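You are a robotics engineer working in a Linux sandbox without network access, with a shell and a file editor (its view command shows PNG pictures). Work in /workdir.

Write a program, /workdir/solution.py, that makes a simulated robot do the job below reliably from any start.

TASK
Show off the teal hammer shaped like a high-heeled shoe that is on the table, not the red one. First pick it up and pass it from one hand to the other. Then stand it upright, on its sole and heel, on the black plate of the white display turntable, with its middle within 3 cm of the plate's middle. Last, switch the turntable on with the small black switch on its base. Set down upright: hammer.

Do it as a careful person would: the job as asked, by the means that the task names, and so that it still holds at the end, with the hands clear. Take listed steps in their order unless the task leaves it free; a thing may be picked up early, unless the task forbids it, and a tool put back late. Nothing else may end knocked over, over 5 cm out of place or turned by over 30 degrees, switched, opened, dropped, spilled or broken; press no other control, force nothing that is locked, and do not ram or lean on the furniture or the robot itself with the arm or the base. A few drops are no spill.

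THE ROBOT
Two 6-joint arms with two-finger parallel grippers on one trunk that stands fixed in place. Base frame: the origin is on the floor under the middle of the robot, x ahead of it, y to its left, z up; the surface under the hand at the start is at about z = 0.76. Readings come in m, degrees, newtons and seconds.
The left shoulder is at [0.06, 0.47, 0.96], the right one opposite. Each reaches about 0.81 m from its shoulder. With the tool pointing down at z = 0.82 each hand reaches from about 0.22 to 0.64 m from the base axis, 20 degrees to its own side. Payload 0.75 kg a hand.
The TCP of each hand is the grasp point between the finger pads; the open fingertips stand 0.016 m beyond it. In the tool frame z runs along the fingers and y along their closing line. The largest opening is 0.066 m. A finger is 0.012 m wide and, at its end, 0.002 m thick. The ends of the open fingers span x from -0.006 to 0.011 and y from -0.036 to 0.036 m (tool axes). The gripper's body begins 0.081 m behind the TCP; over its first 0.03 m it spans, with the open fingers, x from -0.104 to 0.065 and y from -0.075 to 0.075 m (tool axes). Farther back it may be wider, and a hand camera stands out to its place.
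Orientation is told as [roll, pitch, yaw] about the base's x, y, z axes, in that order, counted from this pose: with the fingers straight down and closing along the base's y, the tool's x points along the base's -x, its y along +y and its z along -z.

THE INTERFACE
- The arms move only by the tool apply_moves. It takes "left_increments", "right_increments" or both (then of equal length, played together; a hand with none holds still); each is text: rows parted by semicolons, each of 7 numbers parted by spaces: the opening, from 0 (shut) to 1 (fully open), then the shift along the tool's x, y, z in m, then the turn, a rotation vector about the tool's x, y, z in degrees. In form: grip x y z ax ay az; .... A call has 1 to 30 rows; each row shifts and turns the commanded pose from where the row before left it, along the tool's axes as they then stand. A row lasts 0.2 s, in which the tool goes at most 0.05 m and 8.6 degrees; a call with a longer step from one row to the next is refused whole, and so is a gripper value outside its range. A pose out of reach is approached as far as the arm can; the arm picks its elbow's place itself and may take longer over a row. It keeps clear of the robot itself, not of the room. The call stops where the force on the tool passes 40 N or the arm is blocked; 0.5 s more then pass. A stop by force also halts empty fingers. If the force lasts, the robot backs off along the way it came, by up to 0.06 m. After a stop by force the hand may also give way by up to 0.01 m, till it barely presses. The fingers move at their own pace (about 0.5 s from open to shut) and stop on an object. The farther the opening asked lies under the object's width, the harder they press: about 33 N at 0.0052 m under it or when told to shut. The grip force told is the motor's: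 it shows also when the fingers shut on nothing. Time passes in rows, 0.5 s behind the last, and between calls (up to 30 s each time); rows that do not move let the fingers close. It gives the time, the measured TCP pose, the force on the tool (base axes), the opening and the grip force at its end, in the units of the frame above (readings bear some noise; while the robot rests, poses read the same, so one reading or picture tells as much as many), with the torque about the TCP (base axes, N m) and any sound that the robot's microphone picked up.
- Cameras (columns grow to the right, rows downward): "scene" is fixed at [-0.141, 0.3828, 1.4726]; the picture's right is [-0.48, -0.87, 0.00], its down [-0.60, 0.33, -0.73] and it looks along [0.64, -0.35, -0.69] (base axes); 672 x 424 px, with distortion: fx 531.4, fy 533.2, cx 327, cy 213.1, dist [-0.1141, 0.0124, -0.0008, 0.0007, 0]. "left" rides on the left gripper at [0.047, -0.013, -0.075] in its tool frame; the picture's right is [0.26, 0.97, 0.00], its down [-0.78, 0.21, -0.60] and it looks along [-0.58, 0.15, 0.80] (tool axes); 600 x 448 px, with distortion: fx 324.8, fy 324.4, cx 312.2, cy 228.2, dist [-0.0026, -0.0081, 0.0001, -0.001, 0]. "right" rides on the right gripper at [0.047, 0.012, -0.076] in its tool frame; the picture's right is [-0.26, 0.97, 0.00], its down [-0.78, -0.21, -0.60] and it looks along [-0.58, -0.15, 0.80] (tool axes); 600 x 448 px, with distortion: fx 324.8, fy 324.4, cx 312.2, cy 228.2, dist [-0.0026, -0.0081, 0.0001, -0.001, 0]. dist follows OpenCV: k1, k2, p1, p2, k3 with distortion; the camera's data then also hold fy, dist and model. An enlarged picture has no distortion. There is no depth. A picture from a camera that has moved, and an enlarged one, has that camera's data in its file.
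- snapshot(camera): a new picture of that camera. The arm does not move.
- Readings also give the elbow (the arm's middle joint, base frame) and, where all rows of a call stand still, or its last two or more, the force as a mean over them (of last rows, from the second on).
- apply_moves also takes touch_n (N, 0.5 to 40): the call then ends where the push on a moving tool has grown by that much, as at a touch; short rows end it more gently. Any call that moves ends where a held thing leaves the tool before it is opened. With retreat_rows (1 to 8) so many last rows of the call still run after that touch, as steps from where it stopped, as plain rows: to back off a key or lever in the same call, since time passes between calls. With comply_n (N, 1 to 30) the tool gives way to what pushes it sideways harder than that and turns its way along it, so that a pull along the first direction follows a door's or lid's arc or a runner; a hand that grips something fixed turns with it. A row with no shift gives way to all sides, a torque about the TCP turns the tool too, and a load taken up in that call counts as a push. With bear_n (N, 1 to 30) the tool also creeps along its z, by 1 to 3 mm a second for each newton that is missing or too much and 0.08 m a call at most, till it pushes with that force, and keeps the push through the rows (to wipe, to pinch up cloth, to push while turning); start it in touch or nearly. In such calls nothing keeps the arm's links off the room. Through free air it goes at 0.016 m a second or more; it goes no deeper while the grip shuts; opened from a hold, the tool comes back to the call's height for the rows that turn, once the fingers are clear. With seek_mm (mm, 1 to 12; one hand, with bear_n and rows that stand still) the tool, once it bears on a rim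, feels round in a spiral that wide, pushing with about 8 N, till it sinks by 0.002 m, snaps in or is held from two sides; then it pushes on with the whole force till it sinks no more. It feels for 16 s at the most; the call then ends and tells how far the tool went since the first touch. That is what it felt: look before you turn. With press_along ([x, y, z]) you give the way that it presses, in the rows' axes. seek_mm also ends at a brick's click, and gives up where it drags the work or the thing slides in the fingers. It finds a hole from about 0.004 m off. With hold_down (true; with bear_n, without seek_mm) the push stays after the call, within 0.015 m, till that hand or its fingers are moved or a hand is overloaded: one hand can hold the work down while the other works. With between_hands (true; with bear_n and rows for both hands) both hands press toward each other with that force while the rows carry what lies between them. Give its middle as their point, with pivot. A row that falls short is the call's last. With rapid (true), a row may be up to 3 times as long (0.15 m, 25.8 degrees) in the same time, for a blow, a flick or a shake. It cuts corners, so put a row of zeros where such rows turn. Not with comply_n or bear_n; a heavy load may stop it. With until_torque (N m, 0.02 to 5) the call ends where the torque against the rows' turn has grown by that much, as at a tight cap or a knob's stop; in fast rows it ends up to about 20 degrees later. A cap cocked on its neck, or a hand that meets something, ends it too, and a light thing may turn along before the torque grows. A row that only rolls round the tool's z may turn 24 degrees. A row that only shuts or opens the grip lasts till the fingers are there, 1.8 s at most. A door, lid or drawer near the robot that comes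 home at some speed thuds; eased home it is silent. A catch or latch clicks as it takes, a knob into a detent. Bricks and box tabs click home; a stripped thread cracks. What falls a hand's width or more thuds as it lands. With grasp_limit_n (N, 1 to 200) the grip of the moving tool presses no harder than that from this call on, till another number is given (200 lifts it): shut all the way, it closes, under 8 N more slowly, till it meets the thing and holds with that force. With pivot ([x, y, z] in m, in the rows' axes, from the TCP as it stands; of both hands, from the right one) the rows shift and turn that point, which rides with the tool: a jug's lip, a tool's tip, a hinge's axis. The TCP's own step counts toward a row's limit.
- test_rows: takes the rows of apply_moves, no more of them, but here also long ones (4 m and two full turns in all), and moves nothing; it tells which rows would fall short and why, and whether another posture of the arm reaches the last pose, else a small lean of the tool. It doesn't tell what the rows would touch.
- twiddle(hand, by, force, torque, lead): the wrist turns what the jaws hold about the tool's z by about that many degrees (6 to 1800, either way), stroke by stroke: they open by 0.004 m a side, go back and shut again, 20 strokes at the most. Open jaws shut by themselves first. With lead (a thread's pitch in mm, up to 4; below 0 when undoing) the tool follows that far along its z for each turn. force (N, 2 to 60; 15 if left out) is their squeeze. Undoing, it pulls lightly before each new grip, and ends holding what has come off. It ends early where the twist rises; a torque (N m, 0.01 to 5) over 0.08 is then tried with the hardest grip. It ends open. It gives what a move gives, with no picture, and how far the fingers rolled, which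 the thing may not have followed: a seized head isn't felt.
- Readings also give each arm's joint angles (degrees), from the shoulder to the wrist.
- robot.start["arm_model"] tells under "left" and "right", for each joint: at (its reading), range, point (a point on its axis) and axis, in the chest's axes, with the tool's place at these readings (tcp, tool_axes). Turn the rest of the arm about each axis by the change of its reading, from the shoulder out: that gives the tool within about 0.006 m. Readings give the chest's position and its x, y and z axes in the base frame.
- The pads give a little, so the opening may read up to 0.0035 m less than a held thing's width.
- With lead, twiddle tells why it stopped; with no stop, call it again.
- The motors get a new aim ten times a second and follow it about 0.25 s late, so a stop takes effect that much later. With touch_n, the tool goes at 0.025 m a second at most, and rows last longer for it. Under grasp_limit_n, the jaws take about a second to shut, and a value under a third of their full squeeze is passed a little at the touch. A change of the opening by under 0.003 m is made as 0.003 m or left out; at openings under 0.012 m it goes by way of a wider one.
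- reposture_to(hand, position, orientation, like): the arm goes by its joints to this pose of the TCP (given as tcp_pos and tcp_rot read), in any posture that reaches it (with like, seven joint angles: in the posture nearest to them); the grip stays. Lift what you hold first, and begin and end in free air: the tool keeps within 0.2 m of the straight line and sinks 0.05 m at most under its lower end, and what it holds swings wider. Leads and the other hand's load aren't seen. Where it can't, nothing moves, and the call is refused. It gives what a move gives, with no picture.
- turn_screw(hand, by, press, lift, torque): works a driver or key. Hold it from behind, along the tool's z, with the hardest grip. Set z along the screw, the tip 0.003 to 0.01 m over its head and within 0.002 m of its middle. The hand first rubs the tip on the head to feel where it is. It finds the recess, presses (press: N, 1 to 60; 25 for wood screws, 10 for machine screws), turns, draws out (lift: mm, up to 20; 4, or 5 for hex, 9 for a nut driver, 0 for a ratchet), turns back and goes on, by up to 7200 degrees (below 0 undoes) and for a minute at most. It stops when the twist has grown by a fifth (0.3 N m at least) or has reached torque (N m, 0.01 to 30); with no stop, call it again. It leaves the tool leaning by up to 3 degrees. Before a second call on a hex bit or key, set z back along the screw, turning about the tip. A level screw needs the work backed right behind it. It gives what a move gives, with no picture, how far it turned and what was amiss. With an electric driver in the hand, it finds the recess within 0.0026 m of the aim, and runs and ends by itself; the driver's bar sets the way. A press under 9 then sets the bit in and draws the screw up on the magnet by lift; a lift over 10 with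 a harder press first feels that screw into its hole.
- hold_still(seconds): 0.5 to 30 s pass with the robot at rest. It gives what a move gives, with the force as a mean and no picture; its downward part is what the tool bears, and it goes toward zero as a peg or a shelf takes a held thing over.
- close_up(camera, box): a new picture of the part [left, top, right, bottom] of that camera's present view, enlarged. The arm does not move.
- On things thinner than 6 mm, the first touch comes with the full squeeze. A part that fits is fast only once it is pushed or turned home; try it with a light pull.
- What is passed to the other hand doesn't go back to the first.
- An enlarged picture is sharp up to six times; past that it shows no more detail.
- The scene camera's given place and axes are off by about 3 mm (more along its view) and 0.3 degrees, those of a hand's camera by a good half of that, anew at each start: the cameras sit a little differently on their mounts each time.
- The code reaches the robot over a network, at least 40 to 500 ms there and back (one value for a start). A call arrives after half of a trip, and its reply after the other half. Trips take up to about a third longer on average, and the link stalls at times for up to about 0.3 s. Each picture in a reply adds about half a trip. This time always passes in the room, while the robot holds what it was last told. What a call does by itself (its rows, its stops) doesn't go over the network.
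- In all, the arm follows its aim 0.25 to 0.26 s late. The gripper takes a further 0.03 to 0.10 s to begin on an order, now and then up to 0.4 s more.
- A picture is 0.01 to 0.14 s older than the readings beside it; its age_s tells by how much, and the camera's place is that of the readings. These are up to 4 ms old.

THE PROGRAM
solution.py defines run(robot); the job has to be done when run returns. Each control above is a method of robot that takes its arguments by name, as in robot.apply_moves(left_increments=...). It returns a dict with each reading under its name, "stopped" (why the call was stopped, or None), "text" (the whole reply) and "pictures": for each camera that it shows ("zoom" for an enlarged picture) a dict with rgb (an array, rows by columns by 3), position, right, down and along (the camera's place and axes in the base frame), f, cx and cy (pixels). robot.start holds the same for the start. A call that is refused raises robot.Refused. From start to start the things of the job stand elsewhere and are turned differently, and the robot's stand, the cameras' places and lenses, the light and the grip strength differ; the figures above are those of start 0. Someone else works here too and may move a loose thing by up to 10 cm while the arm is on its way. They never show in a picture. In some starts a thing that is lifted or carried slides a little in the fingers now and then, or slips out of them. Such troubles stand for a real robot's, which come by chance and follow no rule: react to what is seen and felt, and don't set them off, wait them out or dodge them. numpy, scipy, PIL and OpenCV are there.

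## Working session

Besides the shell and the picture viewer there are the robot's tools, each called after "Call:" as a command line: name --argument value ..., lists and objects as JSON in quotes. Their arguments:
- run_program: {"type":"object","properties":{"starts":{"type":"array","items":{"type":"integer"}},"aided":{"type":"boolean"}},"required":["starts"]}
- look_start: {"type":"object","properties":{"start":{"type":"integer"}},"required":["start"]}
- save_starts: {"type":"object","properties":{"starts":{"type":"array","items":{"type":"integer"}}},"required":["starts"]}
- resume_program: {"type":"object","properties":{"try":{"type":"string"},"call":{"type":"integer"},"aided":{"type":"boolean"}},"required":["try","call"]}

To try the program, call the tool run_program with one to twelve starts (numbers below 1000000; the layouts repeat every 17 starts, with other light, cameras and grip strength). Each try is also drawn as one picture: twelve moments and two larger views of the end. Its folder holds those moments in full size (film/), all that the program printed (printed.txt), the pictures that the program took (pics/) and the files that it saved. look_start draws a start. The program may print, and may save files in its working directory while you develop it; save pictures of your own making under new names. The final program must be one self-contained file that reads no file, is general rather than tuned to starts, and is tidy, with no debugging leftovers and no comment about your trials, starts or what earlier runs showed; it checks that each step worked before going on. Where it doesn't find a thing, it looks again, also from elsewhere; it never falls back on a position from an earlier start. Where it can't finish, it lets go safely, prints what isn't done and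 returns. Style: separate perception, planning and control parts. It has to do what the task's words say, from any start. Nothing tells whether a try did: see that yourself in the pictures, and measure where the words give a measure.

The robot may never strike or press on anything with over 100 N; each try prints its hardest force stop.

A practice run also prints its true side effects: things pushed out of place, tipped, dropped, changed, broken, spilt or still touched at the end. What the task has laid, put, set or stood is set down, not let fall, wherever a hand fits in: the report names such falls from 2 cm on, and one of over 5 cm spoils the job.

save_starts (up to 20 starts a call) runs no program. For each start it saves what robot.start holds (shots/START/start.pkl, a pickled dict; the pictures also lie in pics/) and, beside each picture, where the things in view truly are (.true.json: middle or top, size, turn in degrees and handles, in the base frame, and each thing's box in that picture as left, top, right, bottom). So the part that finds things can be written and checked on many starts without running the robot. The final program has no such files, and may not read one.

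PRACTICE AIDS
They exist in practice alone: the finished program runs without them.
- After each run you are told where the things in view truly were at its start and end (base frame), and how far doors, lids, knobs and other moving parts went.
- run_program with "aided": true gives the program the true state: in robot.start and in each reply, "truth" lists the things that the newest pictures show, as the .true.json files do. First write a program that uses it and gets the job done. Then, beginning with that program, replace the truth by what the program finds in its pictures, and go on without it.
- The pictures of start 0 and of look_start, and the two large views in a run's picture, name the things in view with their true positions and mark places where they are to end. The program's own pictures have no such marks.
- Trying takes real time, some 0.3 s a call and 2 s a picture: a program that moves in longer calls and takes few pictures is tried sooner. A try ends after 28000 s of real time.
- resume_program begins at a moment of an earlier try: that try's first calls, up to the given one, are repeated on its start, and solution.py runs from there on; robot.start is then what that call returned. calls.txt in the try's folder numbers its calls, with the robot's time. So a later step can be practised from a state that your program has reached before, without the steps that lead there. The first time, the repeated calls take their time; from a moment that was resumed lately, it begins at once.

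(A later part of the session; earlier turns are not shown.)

View /workdir/dev/o.png

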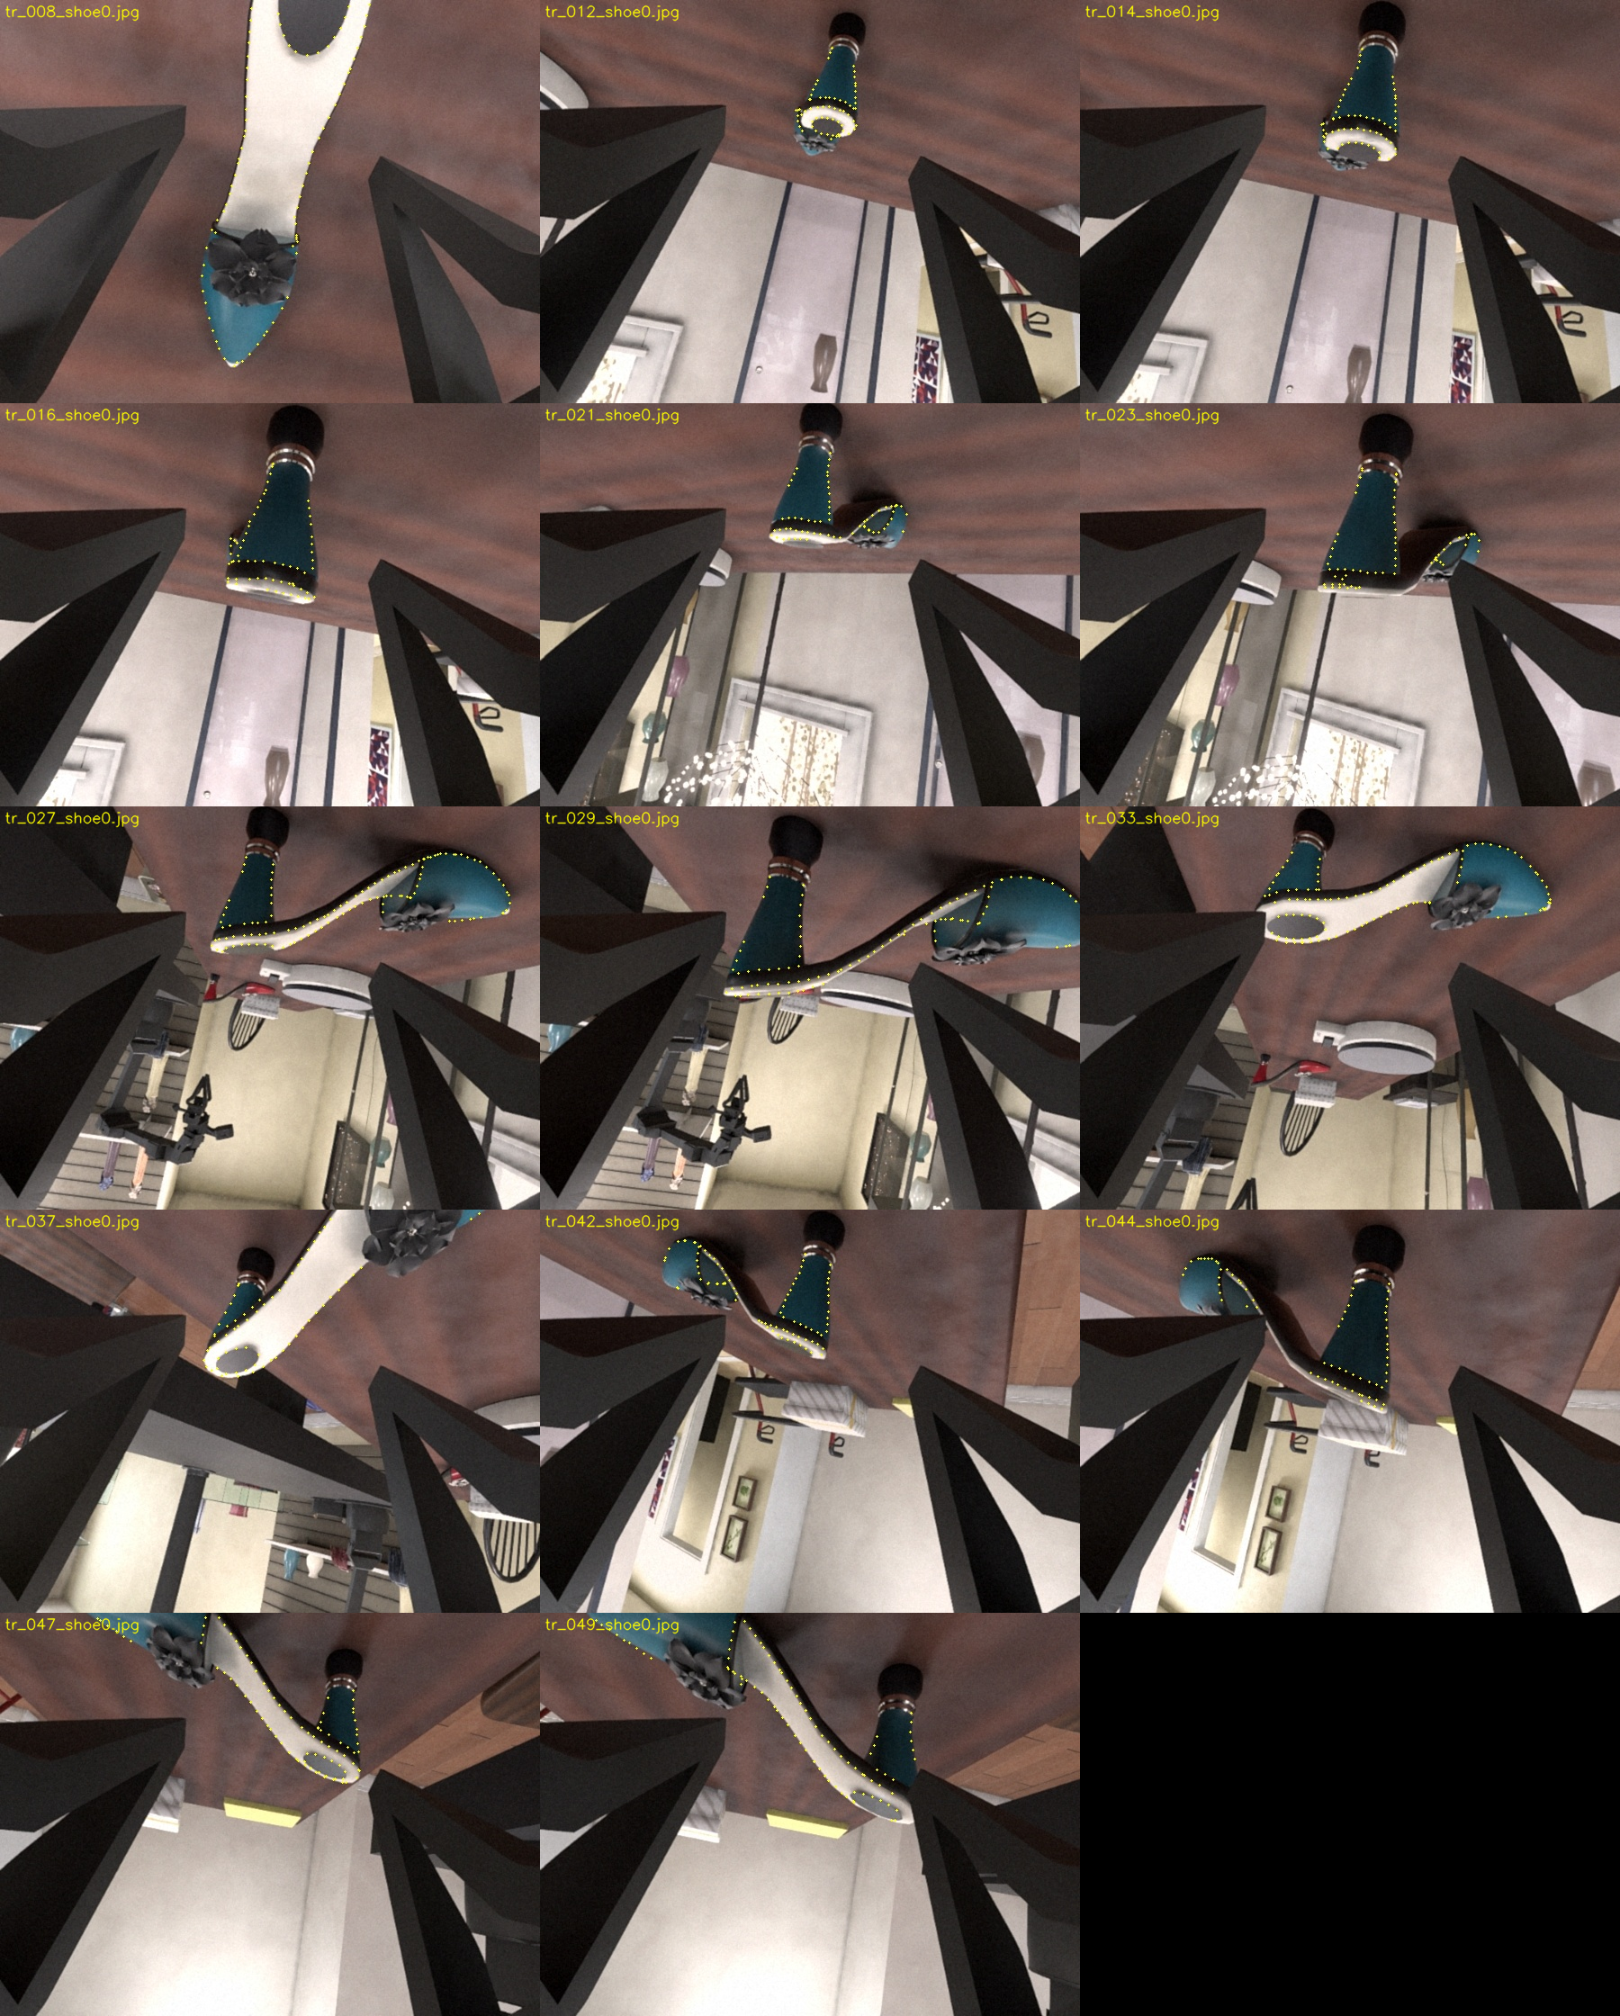

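```bash
cd /workdir && wc -l src/*.py dev/*.py && cat src/a_geometry.py src/b_mesh.py
```

```text
   73 src/a_geometry.py
  163 src/b_mesh.py
  220 src/c_vision.py
  162 src/d_search.py
   66 src/e_kinematics.py
  208 src/f_planner.py
  318 src/g_control.py
    9 src/z_run.py
   22 dev/a1.py
   30 dev/box.py
    7 dev/build.py
   20 dev/e1.py
   38 dev/e2.py
   27 dev/e3.py
   22 dev/e4.py
   41 dev/fitfinger.py
   70 dev/fitshoe.py
   40 dev/fittt.py
   28 dev/k1.py
   19 dev/lag.py
   33 dev/lib.py
   60 dev/logtail.py
   14 dev/t_find.py
   12 dev/t_plan.py
   71 dev/tail.py
   23 dev/tri.py
    5 dev/trs.py
 1801 total
"""Pass the teal shoe hammer from hand to hand, stand it on the turntable and switch that on."""
from dataclasses import dataclass
from itertools import product

import cv2
import numpy as np
from scipy.spatial.transform import Rotation

# ======================================================================================
# Geometry: poses are 4 x 4 matrices, angles are degrees unless said otherwise
# ======================================================================================

UP = np.array([0.0, 0.0, 1.0])


def unit(vector):
    vector = np.asarray(vector, float)
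    return vector / max(np.linalg.norm(vector), 1e-12)


def pose(position=(0, 0, 0), turn=(0, 0, 0)):
    """Pose from a position and either a rotation vector or a rotation matrix."""
    turn = np.asarray(turn, float)
    result = np.eye(4)
    result[:3, :3] = turn if turn.ndim == 2 else Rotation.from_rotvec(turn, degrees=True).as_matrix()
    result[:3, 3] = position
    return result


def inverse(a):
    return pose(-a[:3, :3].T @ a[:3, 3], a[:3, :3].T)


def apply(a, points):
    return np.asarray(points, float) @ a[:3, :3].T + a[:3, 3]


def shifted(a, offset):
    return pose(offset) @ a


def turned(a, turn, about):
    """The pose turned by a rotation vector (outer axes) about a point."""
    about = np.asarray(about, float)
    return pose(about, turn) @ pose(-about) @ a


def turn_between(a, b):
    """Rotation vector (outer axes) that takes the orientation of a to that of b."""
    return Rotation.from_matrix(b[:3, :3] @ a[:3, :3].T).as_rotvec(degrees=True)


def difference(a, b):
    """Distance and angle between two poses."""
    return np.linalg.norm(b[:3, 3] - a[:3, 3]), np.linalg.norm(turn_between(a, b))


def blend(a, b, share):
    return shifted(turned(a, share * turn_between(a, b), a[:3, 3]), share * (b[:3, 3] - a[:3, 3]))


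def heading(vector):
    return np.degrees(np.arctan2(vector[1], vector[0]))


def flat_distance(a, b):
    return np.hypot(a[0] - b[0], a[1] - b[1])


def angle_between(u, v):
    return np.degrees(np.arccos(np.clip(unit(u) @ unit(v), -1, 1)))


# ======================================================================================
# Shapes of the things and of the hand
# ======================================================================================

# Colour classes. Where two meet, the border is looked for in the later one's shade. PLAIN faces
# have no shade of their own, and borders of MIXED faces are ignored.
NOTHING, PLAIN, BLACK, GREY, WHITE, TEAL, RED, MIXED = range(8)


class Mesh:
    """Triangles with a colour class each, and the edges between them."""

    def __init__(self, *parts):
        vertices, faces, colours = [], [], []
        for part_vertices, part_faces, part_colours in parts:
            faces.append(part_faces + sum(map(len, vertices)))
            vertices.append(part_vertices)
            colours.append(part_colours)
        self.vertices, self.faces, self.colours = map(np.concatenate, (vertices, faces, colours))
        self.middle = (self.vertices.min(0) + self.vertices.max(0)) / 2
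        beside = {}
        for number, face in enumerate(self.faces.tolist()):
            for ends in zip(face, face[1:] + face[:1]):
                beside.setdefault(tuple(sorted(ends)), []).append(number)
        self.edges = np.array(list(beside))
        self.edge_faces = np.array([(both[0], both[-1]) for both in beside.values()])


def loft(rings, colours, closed=True):
    """Skin over a row of rings of points; colours broadcast over (band, side)."""
    rings = np.asarray(rings, float)
    count, size = rings.shape[:2]
    sides = size if closed else size - 1
    band, side = np.mgrid[:count - 1, :sides]
    a, b = band * size + side, band * size + (side + 1) % size
    faces = np.stack([a, b, b + size, a, b + size, a + size], -1).reshape(-1, 3)
    return rings.reshape(-1, 3), faces, np.broadcast_to(colours, a.shape).repeat(2)


def lathe(profile, colours, sides, place=np.eye(4), stretch=1.0):
    """Body of revolution about z from rows of (radius, height)."""
    angles = np.arange(sides) * 2 * np.pi / sides
    rings = [[(stretch * r * np.cos(t), r * np.sin(t), z) for t in angles] for r, z in profile]
    return loft(apply(place, rings), np.reshape(colours, (-1, 1)))


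def block(low, high, colour, place=np.eye(4)):
    low, high = np.array(low), np.array(high)
    middle = (low + high) / 2
    rim = [(low[0], low[1]), (high[0], low[1]), (high[0], high[1]), (low[0], high[1])]
    rings = [[(*middle[:2], low[2])] * 4, [(*xy, low[2]) for xy in rim],
             [(*xy, high[2]) for xy in rim], [(*middle[:2], high[2])] * 4]
    return loft(apply(place, rings), colour)


def shoe_mesh(body, insole):
    """The hammer in mm: x towards the toe, z up, the origin on the ground under its middle."""
    x, half, top = np.array([
        (-84.1, 4.0, 75.7), (-80.4, 9.9, 75.7), (-71.3, 14.6, 73.0), (-61.8, 15.2, 70.2), (-52.0, 14.7, 66.3),
        (-42.4, 13.7, 60.7), (-30.9, 12.1, 50.9), (-20.0, 13.2, 39.5), (-9.8, 14.5, 29.0), (0.6, 16.1, 19.9),
        (11.5, 20.4, 12.1), (19.8, 22.0, 7.6), (30.8, 22.9, 5.4), (42.0, 22.6, 5.4), (53.0, 19.2, 5.7),
        (64.2, 14.5, 6.5), (75.8, 8.9, 8.2), (84.0, 2.3, 11.8)]).T / 1000
    slope = np.arctan(np.gradient(top, x))
    under_x, under_z = x + 0.0055 * np.sin(slope), top - 0.0055 * np.cos(slope)
    sole = loft([[(a, w, b), (a, -w, b), (c, -w, d), (c, w, d)]
                 for a, w, b, c, d in zip(x, half, top, under_x, under_z)], [insole, PLAIN, PLAIN, PLAIN])
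    arcs = np.array([(12, 25.8), (20, 25.1), (31, 24.2), (42, 22.3), (53, 18.9), (64, 14.2), (75, 8.4),
                     (81.4, 2.3)]) / 1000
    toe = loft([[(a, (np.interp(a, x, half) + 0.0004) * np.cos(t), np.interp(a, x, top) + 0.0001 + h * np.sin(t))
                 for t in np.linspace(0, np.pi, 9)] for a, h in arcs], body, closed=False)
    heel = lathe(np.array([(0, 0), (10.5, 0), (11, 12), (9, 15), (7.2, 22), (7.9, 35), (11.3, 50), (13.5, 67)]) / 1000,
                 [PLAIN, PLAIN, PLAIN, MIXED, body, body, body], 12, pose((-0.0692, 0, 0)))
    flower = lathe([(0, -0.004), (0.021, 0), (0, 0.003)], MIXED, 10, pose((0.024, 0, 0.033), (0, 10, 0)))
    label = lathe([(0.009, 0), (0, 0.0002)], PLAIN, 16, pose((-0.0644, 0, 0.0737), (0, 14.7, 0)), stretch=1.5)
    return Mesh(sole, toe, heel, flower, label)


def turntable_mesh(rocked=10):
    """The turntable: x towards the switch, z up, the origin on the ground under the plate's middle."""
    base = lathe([(0.078, 0), (0.078, 0.031), (0, 0.031)], WHITE, 32)
    plate = lathe([(0.0755, 0.032), (0.0755, 0.041), (0, 0.041)], GREY, 32)
    tab = block((0.07, -0.0272, 0.0005), (0.1178, 0.0272, 0.018), WHITE)
    rocker = block((-0.0076, -0.0145, 0), (0.0076, 0.0145, 0.005), PLAIN, pose((0.095, 0, 0.021), (rocked, 0, 0)))
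    return Mesh(base, plate, tab, rocker)


def finger_mesh(opening):
    """The ends of both fingers in the tool's frame."""
    rings = np.array([[(3.5, 0.8, 16.2)] * 4,
                      [(-1.5, 0, 16.2), (8.4, 0, 16.2), (8.4, 1.5, 16.2), (-1.5, 1.5, 16.2)],
                      [(-9.5, 0, -25), (16.9, 0, -25), (16.9, 18.6, -25), (-9.5, 18.6, -25)]]) / 1000
    return Mesh(*(loft((rings + [0, opening / 2 + 0.0002, 0]) * [1, side, 1], BLACK) for side in (1, -1)))


def taper(near, far):
    """The 8 corners of a body between two rectangles, each given as (x0, x1, y0, y1, z)."""
    return [(x, y, z) for x0, x1, y0, y1, z in (near, far) for x, y in ((x0, y0), (x1, y0), (x1, y1), (x0, y1))]


def beam(a, b, half):
    along = unit(b - a)
    across = unit(np.cross(UP, along) + [1e-6, 0, 0])
    place = pose(a, np.column_stack([across, np.cross(along, across), along]))
    return apply(place, taper((-half, half, -half, half, -half), (-half, half, -half, half, np.linalg.norm(b - a))))


def hand_parts(opening):
    """Convex parts that enclose a gripper, in the tool's frame: fingers, rail, cameras and wrist."""
    finger = np.array(taper((-23, 30, 0, 42, -81), (-1.5, 8.4, 0, 1.5, 16.2))) / 1000 + [0, opening / 2, 0]
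    boxes = [(-28, 35, -75, 75, -111, -81), (35, 65, -25, 25, -95, -66), (-110, -28, -24, 24, -135, -81),
             (-36, 30, -32, 32, -225, -111)]
    body = np.array([taper((*box[:4], box[4]), (*box[:4], box[5])) for box in boxes]) / 1000
    return np.concatenate([[finger, finger * [1, -1, 1]], body])


PART_EDGES = np.array([(k + lid, (k + 1) % 4 + lid) for k in range(4) for lid in (0, 4)] + [(k, k + 4) for k in range(4)])
PART_FACES = np.array([(0, 1, 2), (4, 5, 6)] + [(k, (k + 1) % 4, k + 4) for k in range(4)])


def edge_points(parts, count=9):
    """Points along the edges of convex parts, by part."""
    shares = np.linspace(0, 1, count)[:, None]
    ends = parts[:, PART_EDGES]
    return (ends[:, :, :1] * (1 - shares) + ends[:, :, 1:] * shares).reshape(len(parts), -1, 3)


def planes(parts):
    """Outward normals and offsets of the six faces of each convex part."""
    a, b, c = np.moveaxis(parts[:, PART_FACES], 2, 0)
    normals = np.cross(b - a, c - a)
    normals *= np.sign(np.sum(normals * (a - parts.mean(1)[:, None]), -1, keepdims=True))
    normals /= np.linalg.norm(normals, axis=-1, keepdims=True)
    return normals, np.sum(normals * a, -1, keepdims=True)


def gap_to_parts(parts, points):
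    """Least distance, rather too small than too large, from points to convex parts; below 0 inside."""
    normals, offsets = planes(parts)
    return (normals @ points.reshape(-1, 3).T - offsets).max(1).min()


def screened(faces, points, margin):
    """Which points are hidden from the origin by convex parts, given by their planes."""
    normals, offsets = faces
    rates = normals @ points.T
    crossings = (offsets + margin) / np.where(np.abs(rates) < 1e-9, 1e-9, rates)
    enter = np.where(rates < 0, crossings, 0).max(1, initial=0)
    leave = np.where(rates < 0, 1, crossings).min(1, initial=1)
    return (enter < leave).any(0)


def gap_between(parts, others):
    return min(gap_to_parts(parts, edge_points(others)), gap_to_parts(others, edge_points(parts)))


SHOE_PARTS = np.array([taper((-80, -58, -11, 11, 0), (-83, -55, -14, 14, 74)),
                       taper((-5, 15, -18, 18, 10), (-65, -50, -15, 15, 70)),
                       taper((10, 78, -19, 19, 0), (8, 45, -20, 20, 33))]) / 1000
SHOE, RED_SHOE, TURNTABLE = shoe_mesh(TEAL, WHITE), shoe_mesh(RED, PLAIN), turntable_mesh()
TABLE_HEIGHT = 0.76
PLATE_RADIUS, PLATE_HEIGHT = 0.0755, 0.041
```

```bash
cd /workdir && cat src/c_vision.py src/d_search.py
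```

```text
# ======================================================================================
# Perception
# ======================================================================================

class View:
    """One picture, its camera, the robot's parts that may be in the way, and each pixel's shades."""

    def __init__(self, picture, correction=np.eye(4), screens=np.zeros((0, 8, 3))):
        self.focal = np.array([picture["f"], picture.get("fy", picture["f"])], float)
        self.centre = np.array([picture["cx"], picture["cy"]], float)
        axes = np.column_stack([picture["right"], picture["down"], picture["along"]])
        self.pose = correction @ pose(picture["position"], Rotation.from_matrix(axes).as_matrix())
        self.rgb = np.ascontiguousarray(picture["rgb"], np.uint8)
        self.size = np.array(self.rgb.shape[1::-1])
        self.distortion = np.array(picture.get("dist", np.zeros(5)), float)
        smooth = cv2.GaussianBlur(self.rgb.astype(np.float32), (0, 0), 0.7)
        red, green, blue = np.moveaxis(smooth, -1, 0)
        cool = np.minimum(green, blue) - red - np.maximum(0, blue - 1.35 * green)
        self.shades = np.dstack([np.clip((90 - smooth.max(-1)) / 70, 0, 1),
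                                 np.clip(0.77 - 2.3 * (red - blue) / (red + 20), 0, 1),
                                 smooth.min(-1) / 160,
                                 np.clip(3.0 * cool / (green + 25), 0, 1),
                                 np.clip(3.0 * (red - np.maximum(green, blue)) / (red + 20) - 0.8, 0, 1)])
        self.screens = planes(apply(inverse(self.pose), screens))

    def pixels(self, local):
        """Pixels of points given in the camera's frame."""
        flat = local[..., :2] / np.maximum(local[..., 2:], 1e-4)
        return flat * self.focal + self.centre

    def rays(self, pixels):
        flat = (np.asarray(pixels, float) - self.centre) / self.focal
        return np.concatenate([flat, np.ones_like(flat[..., :1])], -1)

    def distorted(self, pixels):
        """Where ideal pixels lie in the picture as it was taken."""
        x, y = np.moveaxis((pixels - self.centre) / self.focal, -1, 0)
        k1, k2, p1, p2, k3 = self.distortion
        r2 = x * x + y * y
        gain = 1 + r2 * (k1 + r2 * (k2 + r2 * k3))
        bent = np.stack([x * gain + 2 * p1 * x * y + p2 * (r2 + 2 * x * x),
                         y * gain + 2 * p2 * x * y + p1 * (r2 + 2 * y * y)], -1)
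        return np.where(r2[..., None] < 2.0, bent * self.focal + self.centre, -99.0)

    def locate(self, points):
        """Where points of the room lie in the picture as it was taken."""
        return self.distorted(self.pixels(apply(inverse(self.pose), points)))

    def point_at(self, pixel, height):
        """The point at a height that a pixel of the picture shows; None if it looks away from that height."""
        ideal = np.asarray(pixel, float)
        for _ in range(6):
            ideal = ideal + pixel - self.distorted(ideal)
        ray = self.pose[:3, :3] @ self.rays(ideal)
        reach = (height - self.pose[2, 3]) / ray[2]
        return self.pose[:3, 3] + reach * ray if reach > 0 else None

    def contains(self, pixels, margin=2):
        real = self.distorted(pixels)
        return np.all((real >= margin) & (real < self.size - 1 - margin), -1)

    def shows(self, local):
        """Which points, given in the camera's frame, lie in the picture with nothing known in the way."""
        return self.contains(self.pixels(local), 3) & ~screened(self.screens, local, 0.002)

    def sample(self, colours, paths):
        """The shade of each path's colour along that path of ideal pixels."""
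        real = self.distorted(paths).astype(np.float32)
        values = cv2.remap(self.shades, real, None, cv2.INTER_LINEAR, borderMode=cv2.BORDER_REPLICATE)
        return values[np.arange(len(paths)), :, colours - BLACK]


def cast(triangles, colours, rays):
    """Colour class and depth of the nearest triangle (camera frame) along each ray."""
    a, b, c = triangles.transpose(1, 0, 2)
    planes = np.stack([np.cross(b, c), np.cross(c, a), np.cross(a, b)])
    volume = np.sum(a * planes[0], -1)
    real = np.abs(volume) > 1e-13
    planes = (planes[:, real] / volume[real, None]).astype(np.float32)
    u, v, w = (rays.astype(np.float32) @ plane.T for plane in planes)
    nearness = np.where((u >= 0) & (v >= 0) & (w >= 0), u + v + w, 0)
    best = nearness.argmax(1)
    nearest = nearness[np.arange(len(rays)), best]
    return np.where(nearest > 0, colours[real][best], NOTHING), 1 / np.maximum(nearest, 1e-6)


@dataclass
class Outline:
    """Points on the visible borders of a thing's coloured faces."""
    points: np.ndarray      # in the thing's frame
    normals: np.ndarray     # in the picture, pointing out of the coloured face
    colours: np.ndarray
    shown: float            # share of the borders that neither the robot hides nor the frame cuts off


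def outline(mesh, in_camera, view, count=260):
    local = apply(in_camera, mesh.vertices)
    triangles = local[mesh.faces]
    facing = np.sum(triangles[:, 0] * np.cross(triangles[:, 1], triangles[:, 2]), -1) > 0
    first, second = mesh.edge_faces.T
    border = (first == second) | (facing[first] != facing[second]) | (mesh.colours[first] != mesh.colours[second])
    edges = mesh.edges[border & (local[mesh.edges, 2].min(1) > 0.01)]
    ends = view.pixels(local[edges])
    along = ends[:, 1] - ends[:, 0]
    lengths = np.linalg.norm(along, axis=1)
    reach = np.cumsum(np.minimum(lengths, 200) * view.contains(ends, -100).any(1))
    if not len(reach) or reach[-1] < 1:
        return None
    marks = (np.arange(2 * count) + 0.5) * reach[-1] / (2 * count)
    which = np.searchsorted(reach, marks)
    shares = 1 - ((reach[which] - marks) / np.minimum(lengths[which], 200))[:, None]
    points = mesh.vertices[edges[which, 0]] * (1 - shares) + mesh.vertices[edges[which, 1]] * shares
    seen = apply(in_camera, points)
    pixels = view.pixels(seen)
    normals = along[which, ::-1] * [1, -1] / lengths[which, None]
    (ahead, ahead_depth), (behind, behind_depth) = (
        cast(triangles, mesh.colours, view.rays(pixels + side * 0.3 * normals)) for side in (1, -1))
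    colours = np.maximum(ahead, behind)
    real = (ahead != behind) & (colours > PLAIN) & (colours < MIXED)
    real &= np.minimum(ahead_depth, behind_depth) > seen[:, 2] - 0.002
    good = real & view.shows(seen)
    normals = np.where((ahead == colours)[:, None], -normals, normals)
    return Outline(points[good], normals[good], colours[good], good.sum() / real.sum()) if good.sum() > 5 else None


def find_borders(view, pixels, line, reach):
    """For each outline point: how far along its normal the picture's border lies, and how sharp it is."""
    step = max(0.5, reach / 12)
    offsets = np.arange(-18, 19) * step
    path = pixels[:, None] + offsets[None, :, None] * line.normals[:, None]
    profile = view.sample(line.colours, path)
    drop = (profile[:, :-4] + profile[:, 1:-3] - profile[:, 3:-1] - profile[:, 4:]) / 2
    offsets = offsets[2:-2]
    best = np.argmax((np.minimum(drop, 0.6) + 0.1 * drop) * np.exp(-0.5 * (offsets / (1.2 * reach)) ** 2), 1)
    rows = np.arange(len(pixels))
    for _ in range(3):
        best = np.clip(best, 1, len(offsets) - 2)
        best = best + np.argmax(drop[rows[:, None], best[:, None] + [-1, 0, 1]], 1) - 1
    best = np.clip(best, 1, len(offsets) - 2)
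    before, peak, after = (drop[rows, best + k] for k in (-1, 0, 1))
    between = np.clip(0.5 * (before - after) / np.minimum(before - 2 * peak + after, -1e-6), -1, 1)
    return offsets[best] + between * step, peak


@dataclass
class Fit:
    """Where a thing was seen, and how well its outline met the picture."""
    pose: np.ndarray
    match: float            # share of the shown outline that lies on a border in the picture
    shown: float            # share of the outline that is in sight, summed over the views
    spread: float           # uncertainty of the position in m

    @property
    def sound(self):
        return self.match > 0.62 and self.shown > 0.2


def align(mesh, guess, views, shift=0.03, turn=15.0, reaches=(12, 9, 6, 4, 3, 2.5, 2.5), about=None):
    """Move a thing's pose till its outline lies on the borders in the views.

    shift (m) and turn tell how far the guess may be off along and about the base's axes; the turn
    is about the thing's middle unless another point of the room is given.
    """
    middle = mesh.middle if about is None else apply(inverse(guess), about)
    scale = np.concatenate([np.broadcast_to(shift, 3), np.broadcast_to(turn, 3)])
    current, match, shown, normal_matrix = guess, 0.0, 0.0, np.eye(6)
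    for reach in reaches:
        pivot = apply(current, middle)
        slopes, gaps, sharp, shown = [np.zeros((0, 6))], [np.zeros(0)], [np.zeros(0)], 0.0
        for view in views:
            to_camera = inverse(view.pose)
            line = outline(mesh, to_camera @ current, view)
            if line is None:
                continue
            shown += line.shown
            points = apply(current, line.points)
            local = apply(to_camera, points)
            gap, sharpness = find_borders(view, view.pixels(local), line, reach)
            flat = line.normals * view.focal / local[:, 2:]
            push = np.column_stack([flat, -np.sum(flat * local[:, :2], 1) / local[:, 2]]) @ view.pose[:3, :3].T
            slopes.append(np.hstack([push, np.radians(np.cross(points - pivot, push))]) * scale)
            gaps.append(gap)
            sharp.append(sharpness)
        slopes, gaps, sharp = map(np.concatenate, (slopes, gaps, sharp))
        if len(gaps) < 15:
            return Fit(guess, 0.0, 0.0, np.inf)
        drift = np.concatenate([pivot - apply(guess, middle), turn_between(guess, current)]) / scale
        step = np.zeros(6)
        for tolerance in reach * np.array([1.0, 0.6, 0.4, 0.3]):
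            weights = np.clip(sharp / 0.15 - 0.5, 0, 1) / (1 + ((gaps - slopes @ step) / tolerance) ** 2) ** 2
            weighted = slopes.T * weights / (2.0 * reach) ** 2 * 4
            normal_matrix = weighted @ slopes + np.eye(6)
            step = np.linalg.solve(normal_matrix, weighted @ gaps - drift)
        match = np.mean((sharp > 0.1) & (np.abs(gaps - slopes @ step) < 0.7 * reach))
        current = shifted(turned(current, (step * scale)[3:], pivot), (step * scale)[:3])
    variance = np.diag(np.linalg.inv(normal_matrix)) * scale ** 2
    return Fit(current, match, shown, np.sqrt(variance[:3].sum()))


def slide(mesh, guess, view, radius):
    """Slide the guess across the picture to where its outline has the most contrast."""
    in_camera = inverse(view.pose) @ guess
    line = outline(mesh, in_camera, view, 70)
    if line is None or len(line.points) < 12:
        return 0.0, guess
    local = apply(in_camera, line.points)
    step = max(1.5, radius / 12)
    grid = np.mgrid[-radius:radius + 0.1:step, -radius:radius + 0.1:step].reshape(2, -1).T
    pixels = view.distorted(view.pixels(local))
    contrast = 0
    for side in (1, -1):
        column, row = np.moveaxis((pixels - side * max(2.0, step) * line.normals)[:, None] + grid + 0.5, -1, 0).astype(int)
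        column, row = np.clip(column, 0, view.size[0] - 1), np.clip(row, 0, view.size[1] - 1)
        contrast = contrast + side * view.shades[row, column, line.colours[:, None] - BLACK]
    scores = np.clip(contrast, -0.4, 0.4).mean(0) / 0.4
    best = scores.argmax()
    offset = view.pose[:3, :2] @ (grid[best] / view.focal) * np.median(local[:, 2])
    return scores[best] * line.shown ** 0.25, shifted(guess, offset)


def resting(up):
    """The shoe at rest on the ground under the origin, with this direction of its own pointing up."""
    across = unit(np.cross(up, (1, 0, 0)))
    lying = pose(turn=np.array([np.cross(across, unit(up)), across, unit(up)]))
    return shifted(lying, [*-apply(lying, SHOE.middle)[:2], -apply(lying, SHOE.vertices)[:, 2].min()])


UPRIGHT = [np.eye(4)]
ON_ITS_SIDE = [resting((0.13, side * 0.99, 0.07)) for side in (1, -1)]
FALLEN = ON_ITS_SIDE + [resting((-0.39, 0, -0.92))]
TOE_AND_HEEL = np.array([(0.052, 0, 0.016), (-0.069, 0, 0.045)])
LEVEL = dict(shift=(0.02, 0.02, 0.001), turn=(0.5, 0.5, 15.0))
ANYHOW = dict(shift=(0.02, 0.02, 0.006), turn=15.0)
NEAR_REACHES = (20, 14, 9, 6, 4, 3, 3)
NO_FIT = Fit(np.eye(4), 0.0, 0.0, np.inf)


def best(fits):
    return max(fits, key=lambda fit: fit.match * min(fit.shown, 0.5) ** 0.5, default=NO_FIT)


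def leading(scored, count):
    return [guess for _, guess in sorted(scored, key=lambda entry: -entry[0])[:count]]


def pixel_span(view, point, length):
    return length * view.focal[0] / np.linalg.norm(point - view.pose[:3, 3])


def search_turntable(view):
    """Best fit of the turntable anywhere on the table."""
    spots = [np.array([x, y, TABLE_HEIGHT]) for x in np.arange(0.28, 0.75, 0.08) for y in np.arange(-0.56, 0.6, 0.08)]
    rough = [slide(TURNTABLE, pose(spot, (0, 0, 180)), view, pixel_span(view, spot, 0.05))
             for spot in spots if view.contains(view.pixels(apply(inverse(view.pose), spot)), -20)]
    scored = []
    for guess in leading(rough, 2):
        spot = view.point_at(view.locate(guess[:3, 3]), TABLE_HEIGHT)
        if spot is not None:
            scored += [slide(TURNTABLE, pose(spot, (0, 0, yaw)), view, pixel_span(view, spot, 0.008))
                       for yaw in range(0, 360, 10)]
    return best(align(TURNTABLE, guess, [view], **LEVEL) for guess in leading(scored, 3))


def patches(view, colour):
    """Middles of the patches of a colour that could be part of a shoe on the table, the largest first."""
    _, _, stats, middles = cv2.connectedComponentsWithStats((view.shades[..., colour - BLACK] > 0.4).astype(np.uint8))
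    found = []
    for area, middle in sorted(zip(stats[1:, cv2.CC_STAT_AREA], middles[1:]), key=lambda entry: -entry[0]):
        point = view.point_at(middle, TABLE_HEIGHT + 0.03)
        if point is not None and 0.15 < point[0] < 0.72 and abs(point[1]) < 0.7:
            if 0.007 < np.sqrt(area) / pixel_span(view, point, 1.0) < 0.07:
                found.append(middle)
    return found


def guess_shoe(view, turntable, rests, mesh, colour):
    """Scored poses of rest, on the table or on the plate, that put toe or heel on a patch of its colour."""
    scored = []
    for middle, rest, part, raised in product(patches(view, colour)[:3], rests, TOE_AND_HEEL, (False, True)):
        spot = view.point_at(middle, turntable[2, 3] + raised * PLATE_HEIGHT + apply(rest, part)[2])
        for yaw in range(0, 360, 15) if spot is not None else ():
            guess = pose(turn=(0, 0, yaw)) @ rest
            guess = shifted(guess, spot - apply(guess, part))
            distance = flat_distance(apply(guess, mesh.middle), turntable[:3, 3])
            if distance < PLATE_RADIUS + 0.02 if raised else distance > PLATE_RADIUS:
                score, slid = slide(mesh, guess, view, pixel_span(view, spot, 0.018))
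                spot_seen = view.point_at(view.locate(apply(slid, part)), spot[2])
                if spot_seen is not None:
                    scored.append((score, shifted(guess, spot_seen - spot)))
    return scored


def search_shoe(view, turntable):
    """Best fit of the teal shoe: standing, else lying flat, else propped up on something."""
    fits, scored = [], []
    for rests, freedom, count in ((UPRIGHT, LEVEL, 3), (FALLEN, LEVEL, 5), ([], ANYHOW, 10)):
        scored += guess_shoe(view, turntable, rests, SHOE, TEAL)
        fits += [align(SHOE, guess, [view], **freedom) for guess in leading(scored, count)]
        if best(fits).match > 0.85:
            break
    return best(fits)


def search_red_shoe(view, turntable):
    guesses = leading(guess_shoe(view, turntable, UPRIGHT, RED_SHOE, RED), 8)
    return best(align(RED_SHOE, guess, [view], **LEVEL) for guess in guesses)


def track(mesh, guesses, views, shift=0.015, turn=6.0, about=None):
    """Fit a thing that is near one of the guesses, which are first slid across the first view."""
    radius = min(60.0, pixel_span(views[0], apply(guesses[0], mesh.middle), 1.3 * np.max(shift)))
    slid = leading([slide(mesh, guess, views[0], radius) for guess in guesses], 3)
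    return best(align(mesh, guess, views, shift, turn, NEAR_REACHES, about) for guess in [guesses[0], *slid])


class Eyes:
    """Takes pictures and tells where the things are in them."""

    def __init__(self, robot, arms):
        self.robot, self.arms = robot, arms
        self.overview = View(robot.start["pictures"]["scene"])
        self.lens_offsets = {arm.side: self.lens_offset(arm) for arm in arms}

    def lens_offset(self, arm):
        """How far a hand's camera sits from its given place, told by where it sees its own fingers."""
        view = View(self.robot.start["pictures"][arm.side])
        fit = align(finger_mesh(arm.opening), arm.reading, [view], 0.004, 0.1, NEAR_REACHES)
        offset = -(inverse(arm.reading) @ fit.pose)[:3, 3]
        return offset if fit.match > 0.4 and np.linalg.norm(offset) < 0.009 else np.zeros(3)

    def view(self, picture, carrier=None, shoe=None):
        """A picture from the scene camera or a carrying arm's, with the arms and perhaps the shoe in the way."""
        screens = [arm.parts()[:2] if arm is carrier else arm.parts() for arm in self.arms]
        screens = np.concatenate(screens if shoe is None else [*screens, apply(shoe, SHOE_PARTS)])
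        if carrier is None:
            return View(picture, screens=screens)
        return View(picture, carrier.pose @ pose(self.lens_offsets[carrier.side]) @ inverse(carrier.reading), screens)

    def picture(self, camera):
        return self.robot.snapshot(camera=camera)["pictures"][camera]

    def enlarged(self, point, radius=0.12):
        size = self.overview.size
        half = size / size[1] * min(pixel_span(self.overview, point, radius), size[1] / 2 - 1)
        middle = np.clip(self.overview.locate(point), half, size - half)
        box = [int(value) for value in (*(middle - half), *(middle + half))]
        return self.robot.close_up(camera="scene", box=box)["pictures"]["zoom"]

    def from_hand(self, arm):
        return self.view(self.picture(arm.side), arm)

    def close_up(self, point):
        return self.view(self.enlarged(point))

    def find(self, mesh, search, near=None):
        """Look where a thing last was, then over the whole table, then through the hands' cameras."""
        if near is not None:
            fit = search(self.close_up(apply(near, mesh.middle)))
            if fit.match > 0.8 and fit.shown > 0.7:
                return fit.pose
        fit = search(self.view(self.picture("scene")))
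        if fit.match > 0.45:
            fit = best([fit, search(self.close_up(apply(fit.pose, mesh.middle)))])
        for arm in self.arms:
            if not fit.sound:
                fit = search(self.from_hand(arm))
        return fit.pose if fit.sound else None

    def plate_turns(self, turntable):
        """Whether anything on the plate changes between two pictures while the robot rests."""
        spots = np.mgrid[-0.07:0.07:0.0015, -0.07:0.07:0.0015].reshape(2, -1).T
        spots = apply(turntable, np.insert(spots[np.hypot(*spots.T) < 0.07], 2, PLATE_HEIGHT, 1))
        brightness = []
        for wait in (0.5, 1.0):
            self.robot.hold_still(seconds=wait)
            view = self.close_up(turntable[:3, 3] + PLATE_HEIGHT * UP)
            column, row = np.clip(view.locate(spots), 0, view.size - 1).astype(int).T
            brightness.append(cv2.GaussianBlur(view.rgb.max(-1).astype(np.float32), (0, 0), 1.5)[row, column])
        change = brightness[1] - brightness[0]
        return np.sum(np.abs(change - np.median(change)) > 25) >= 4
```

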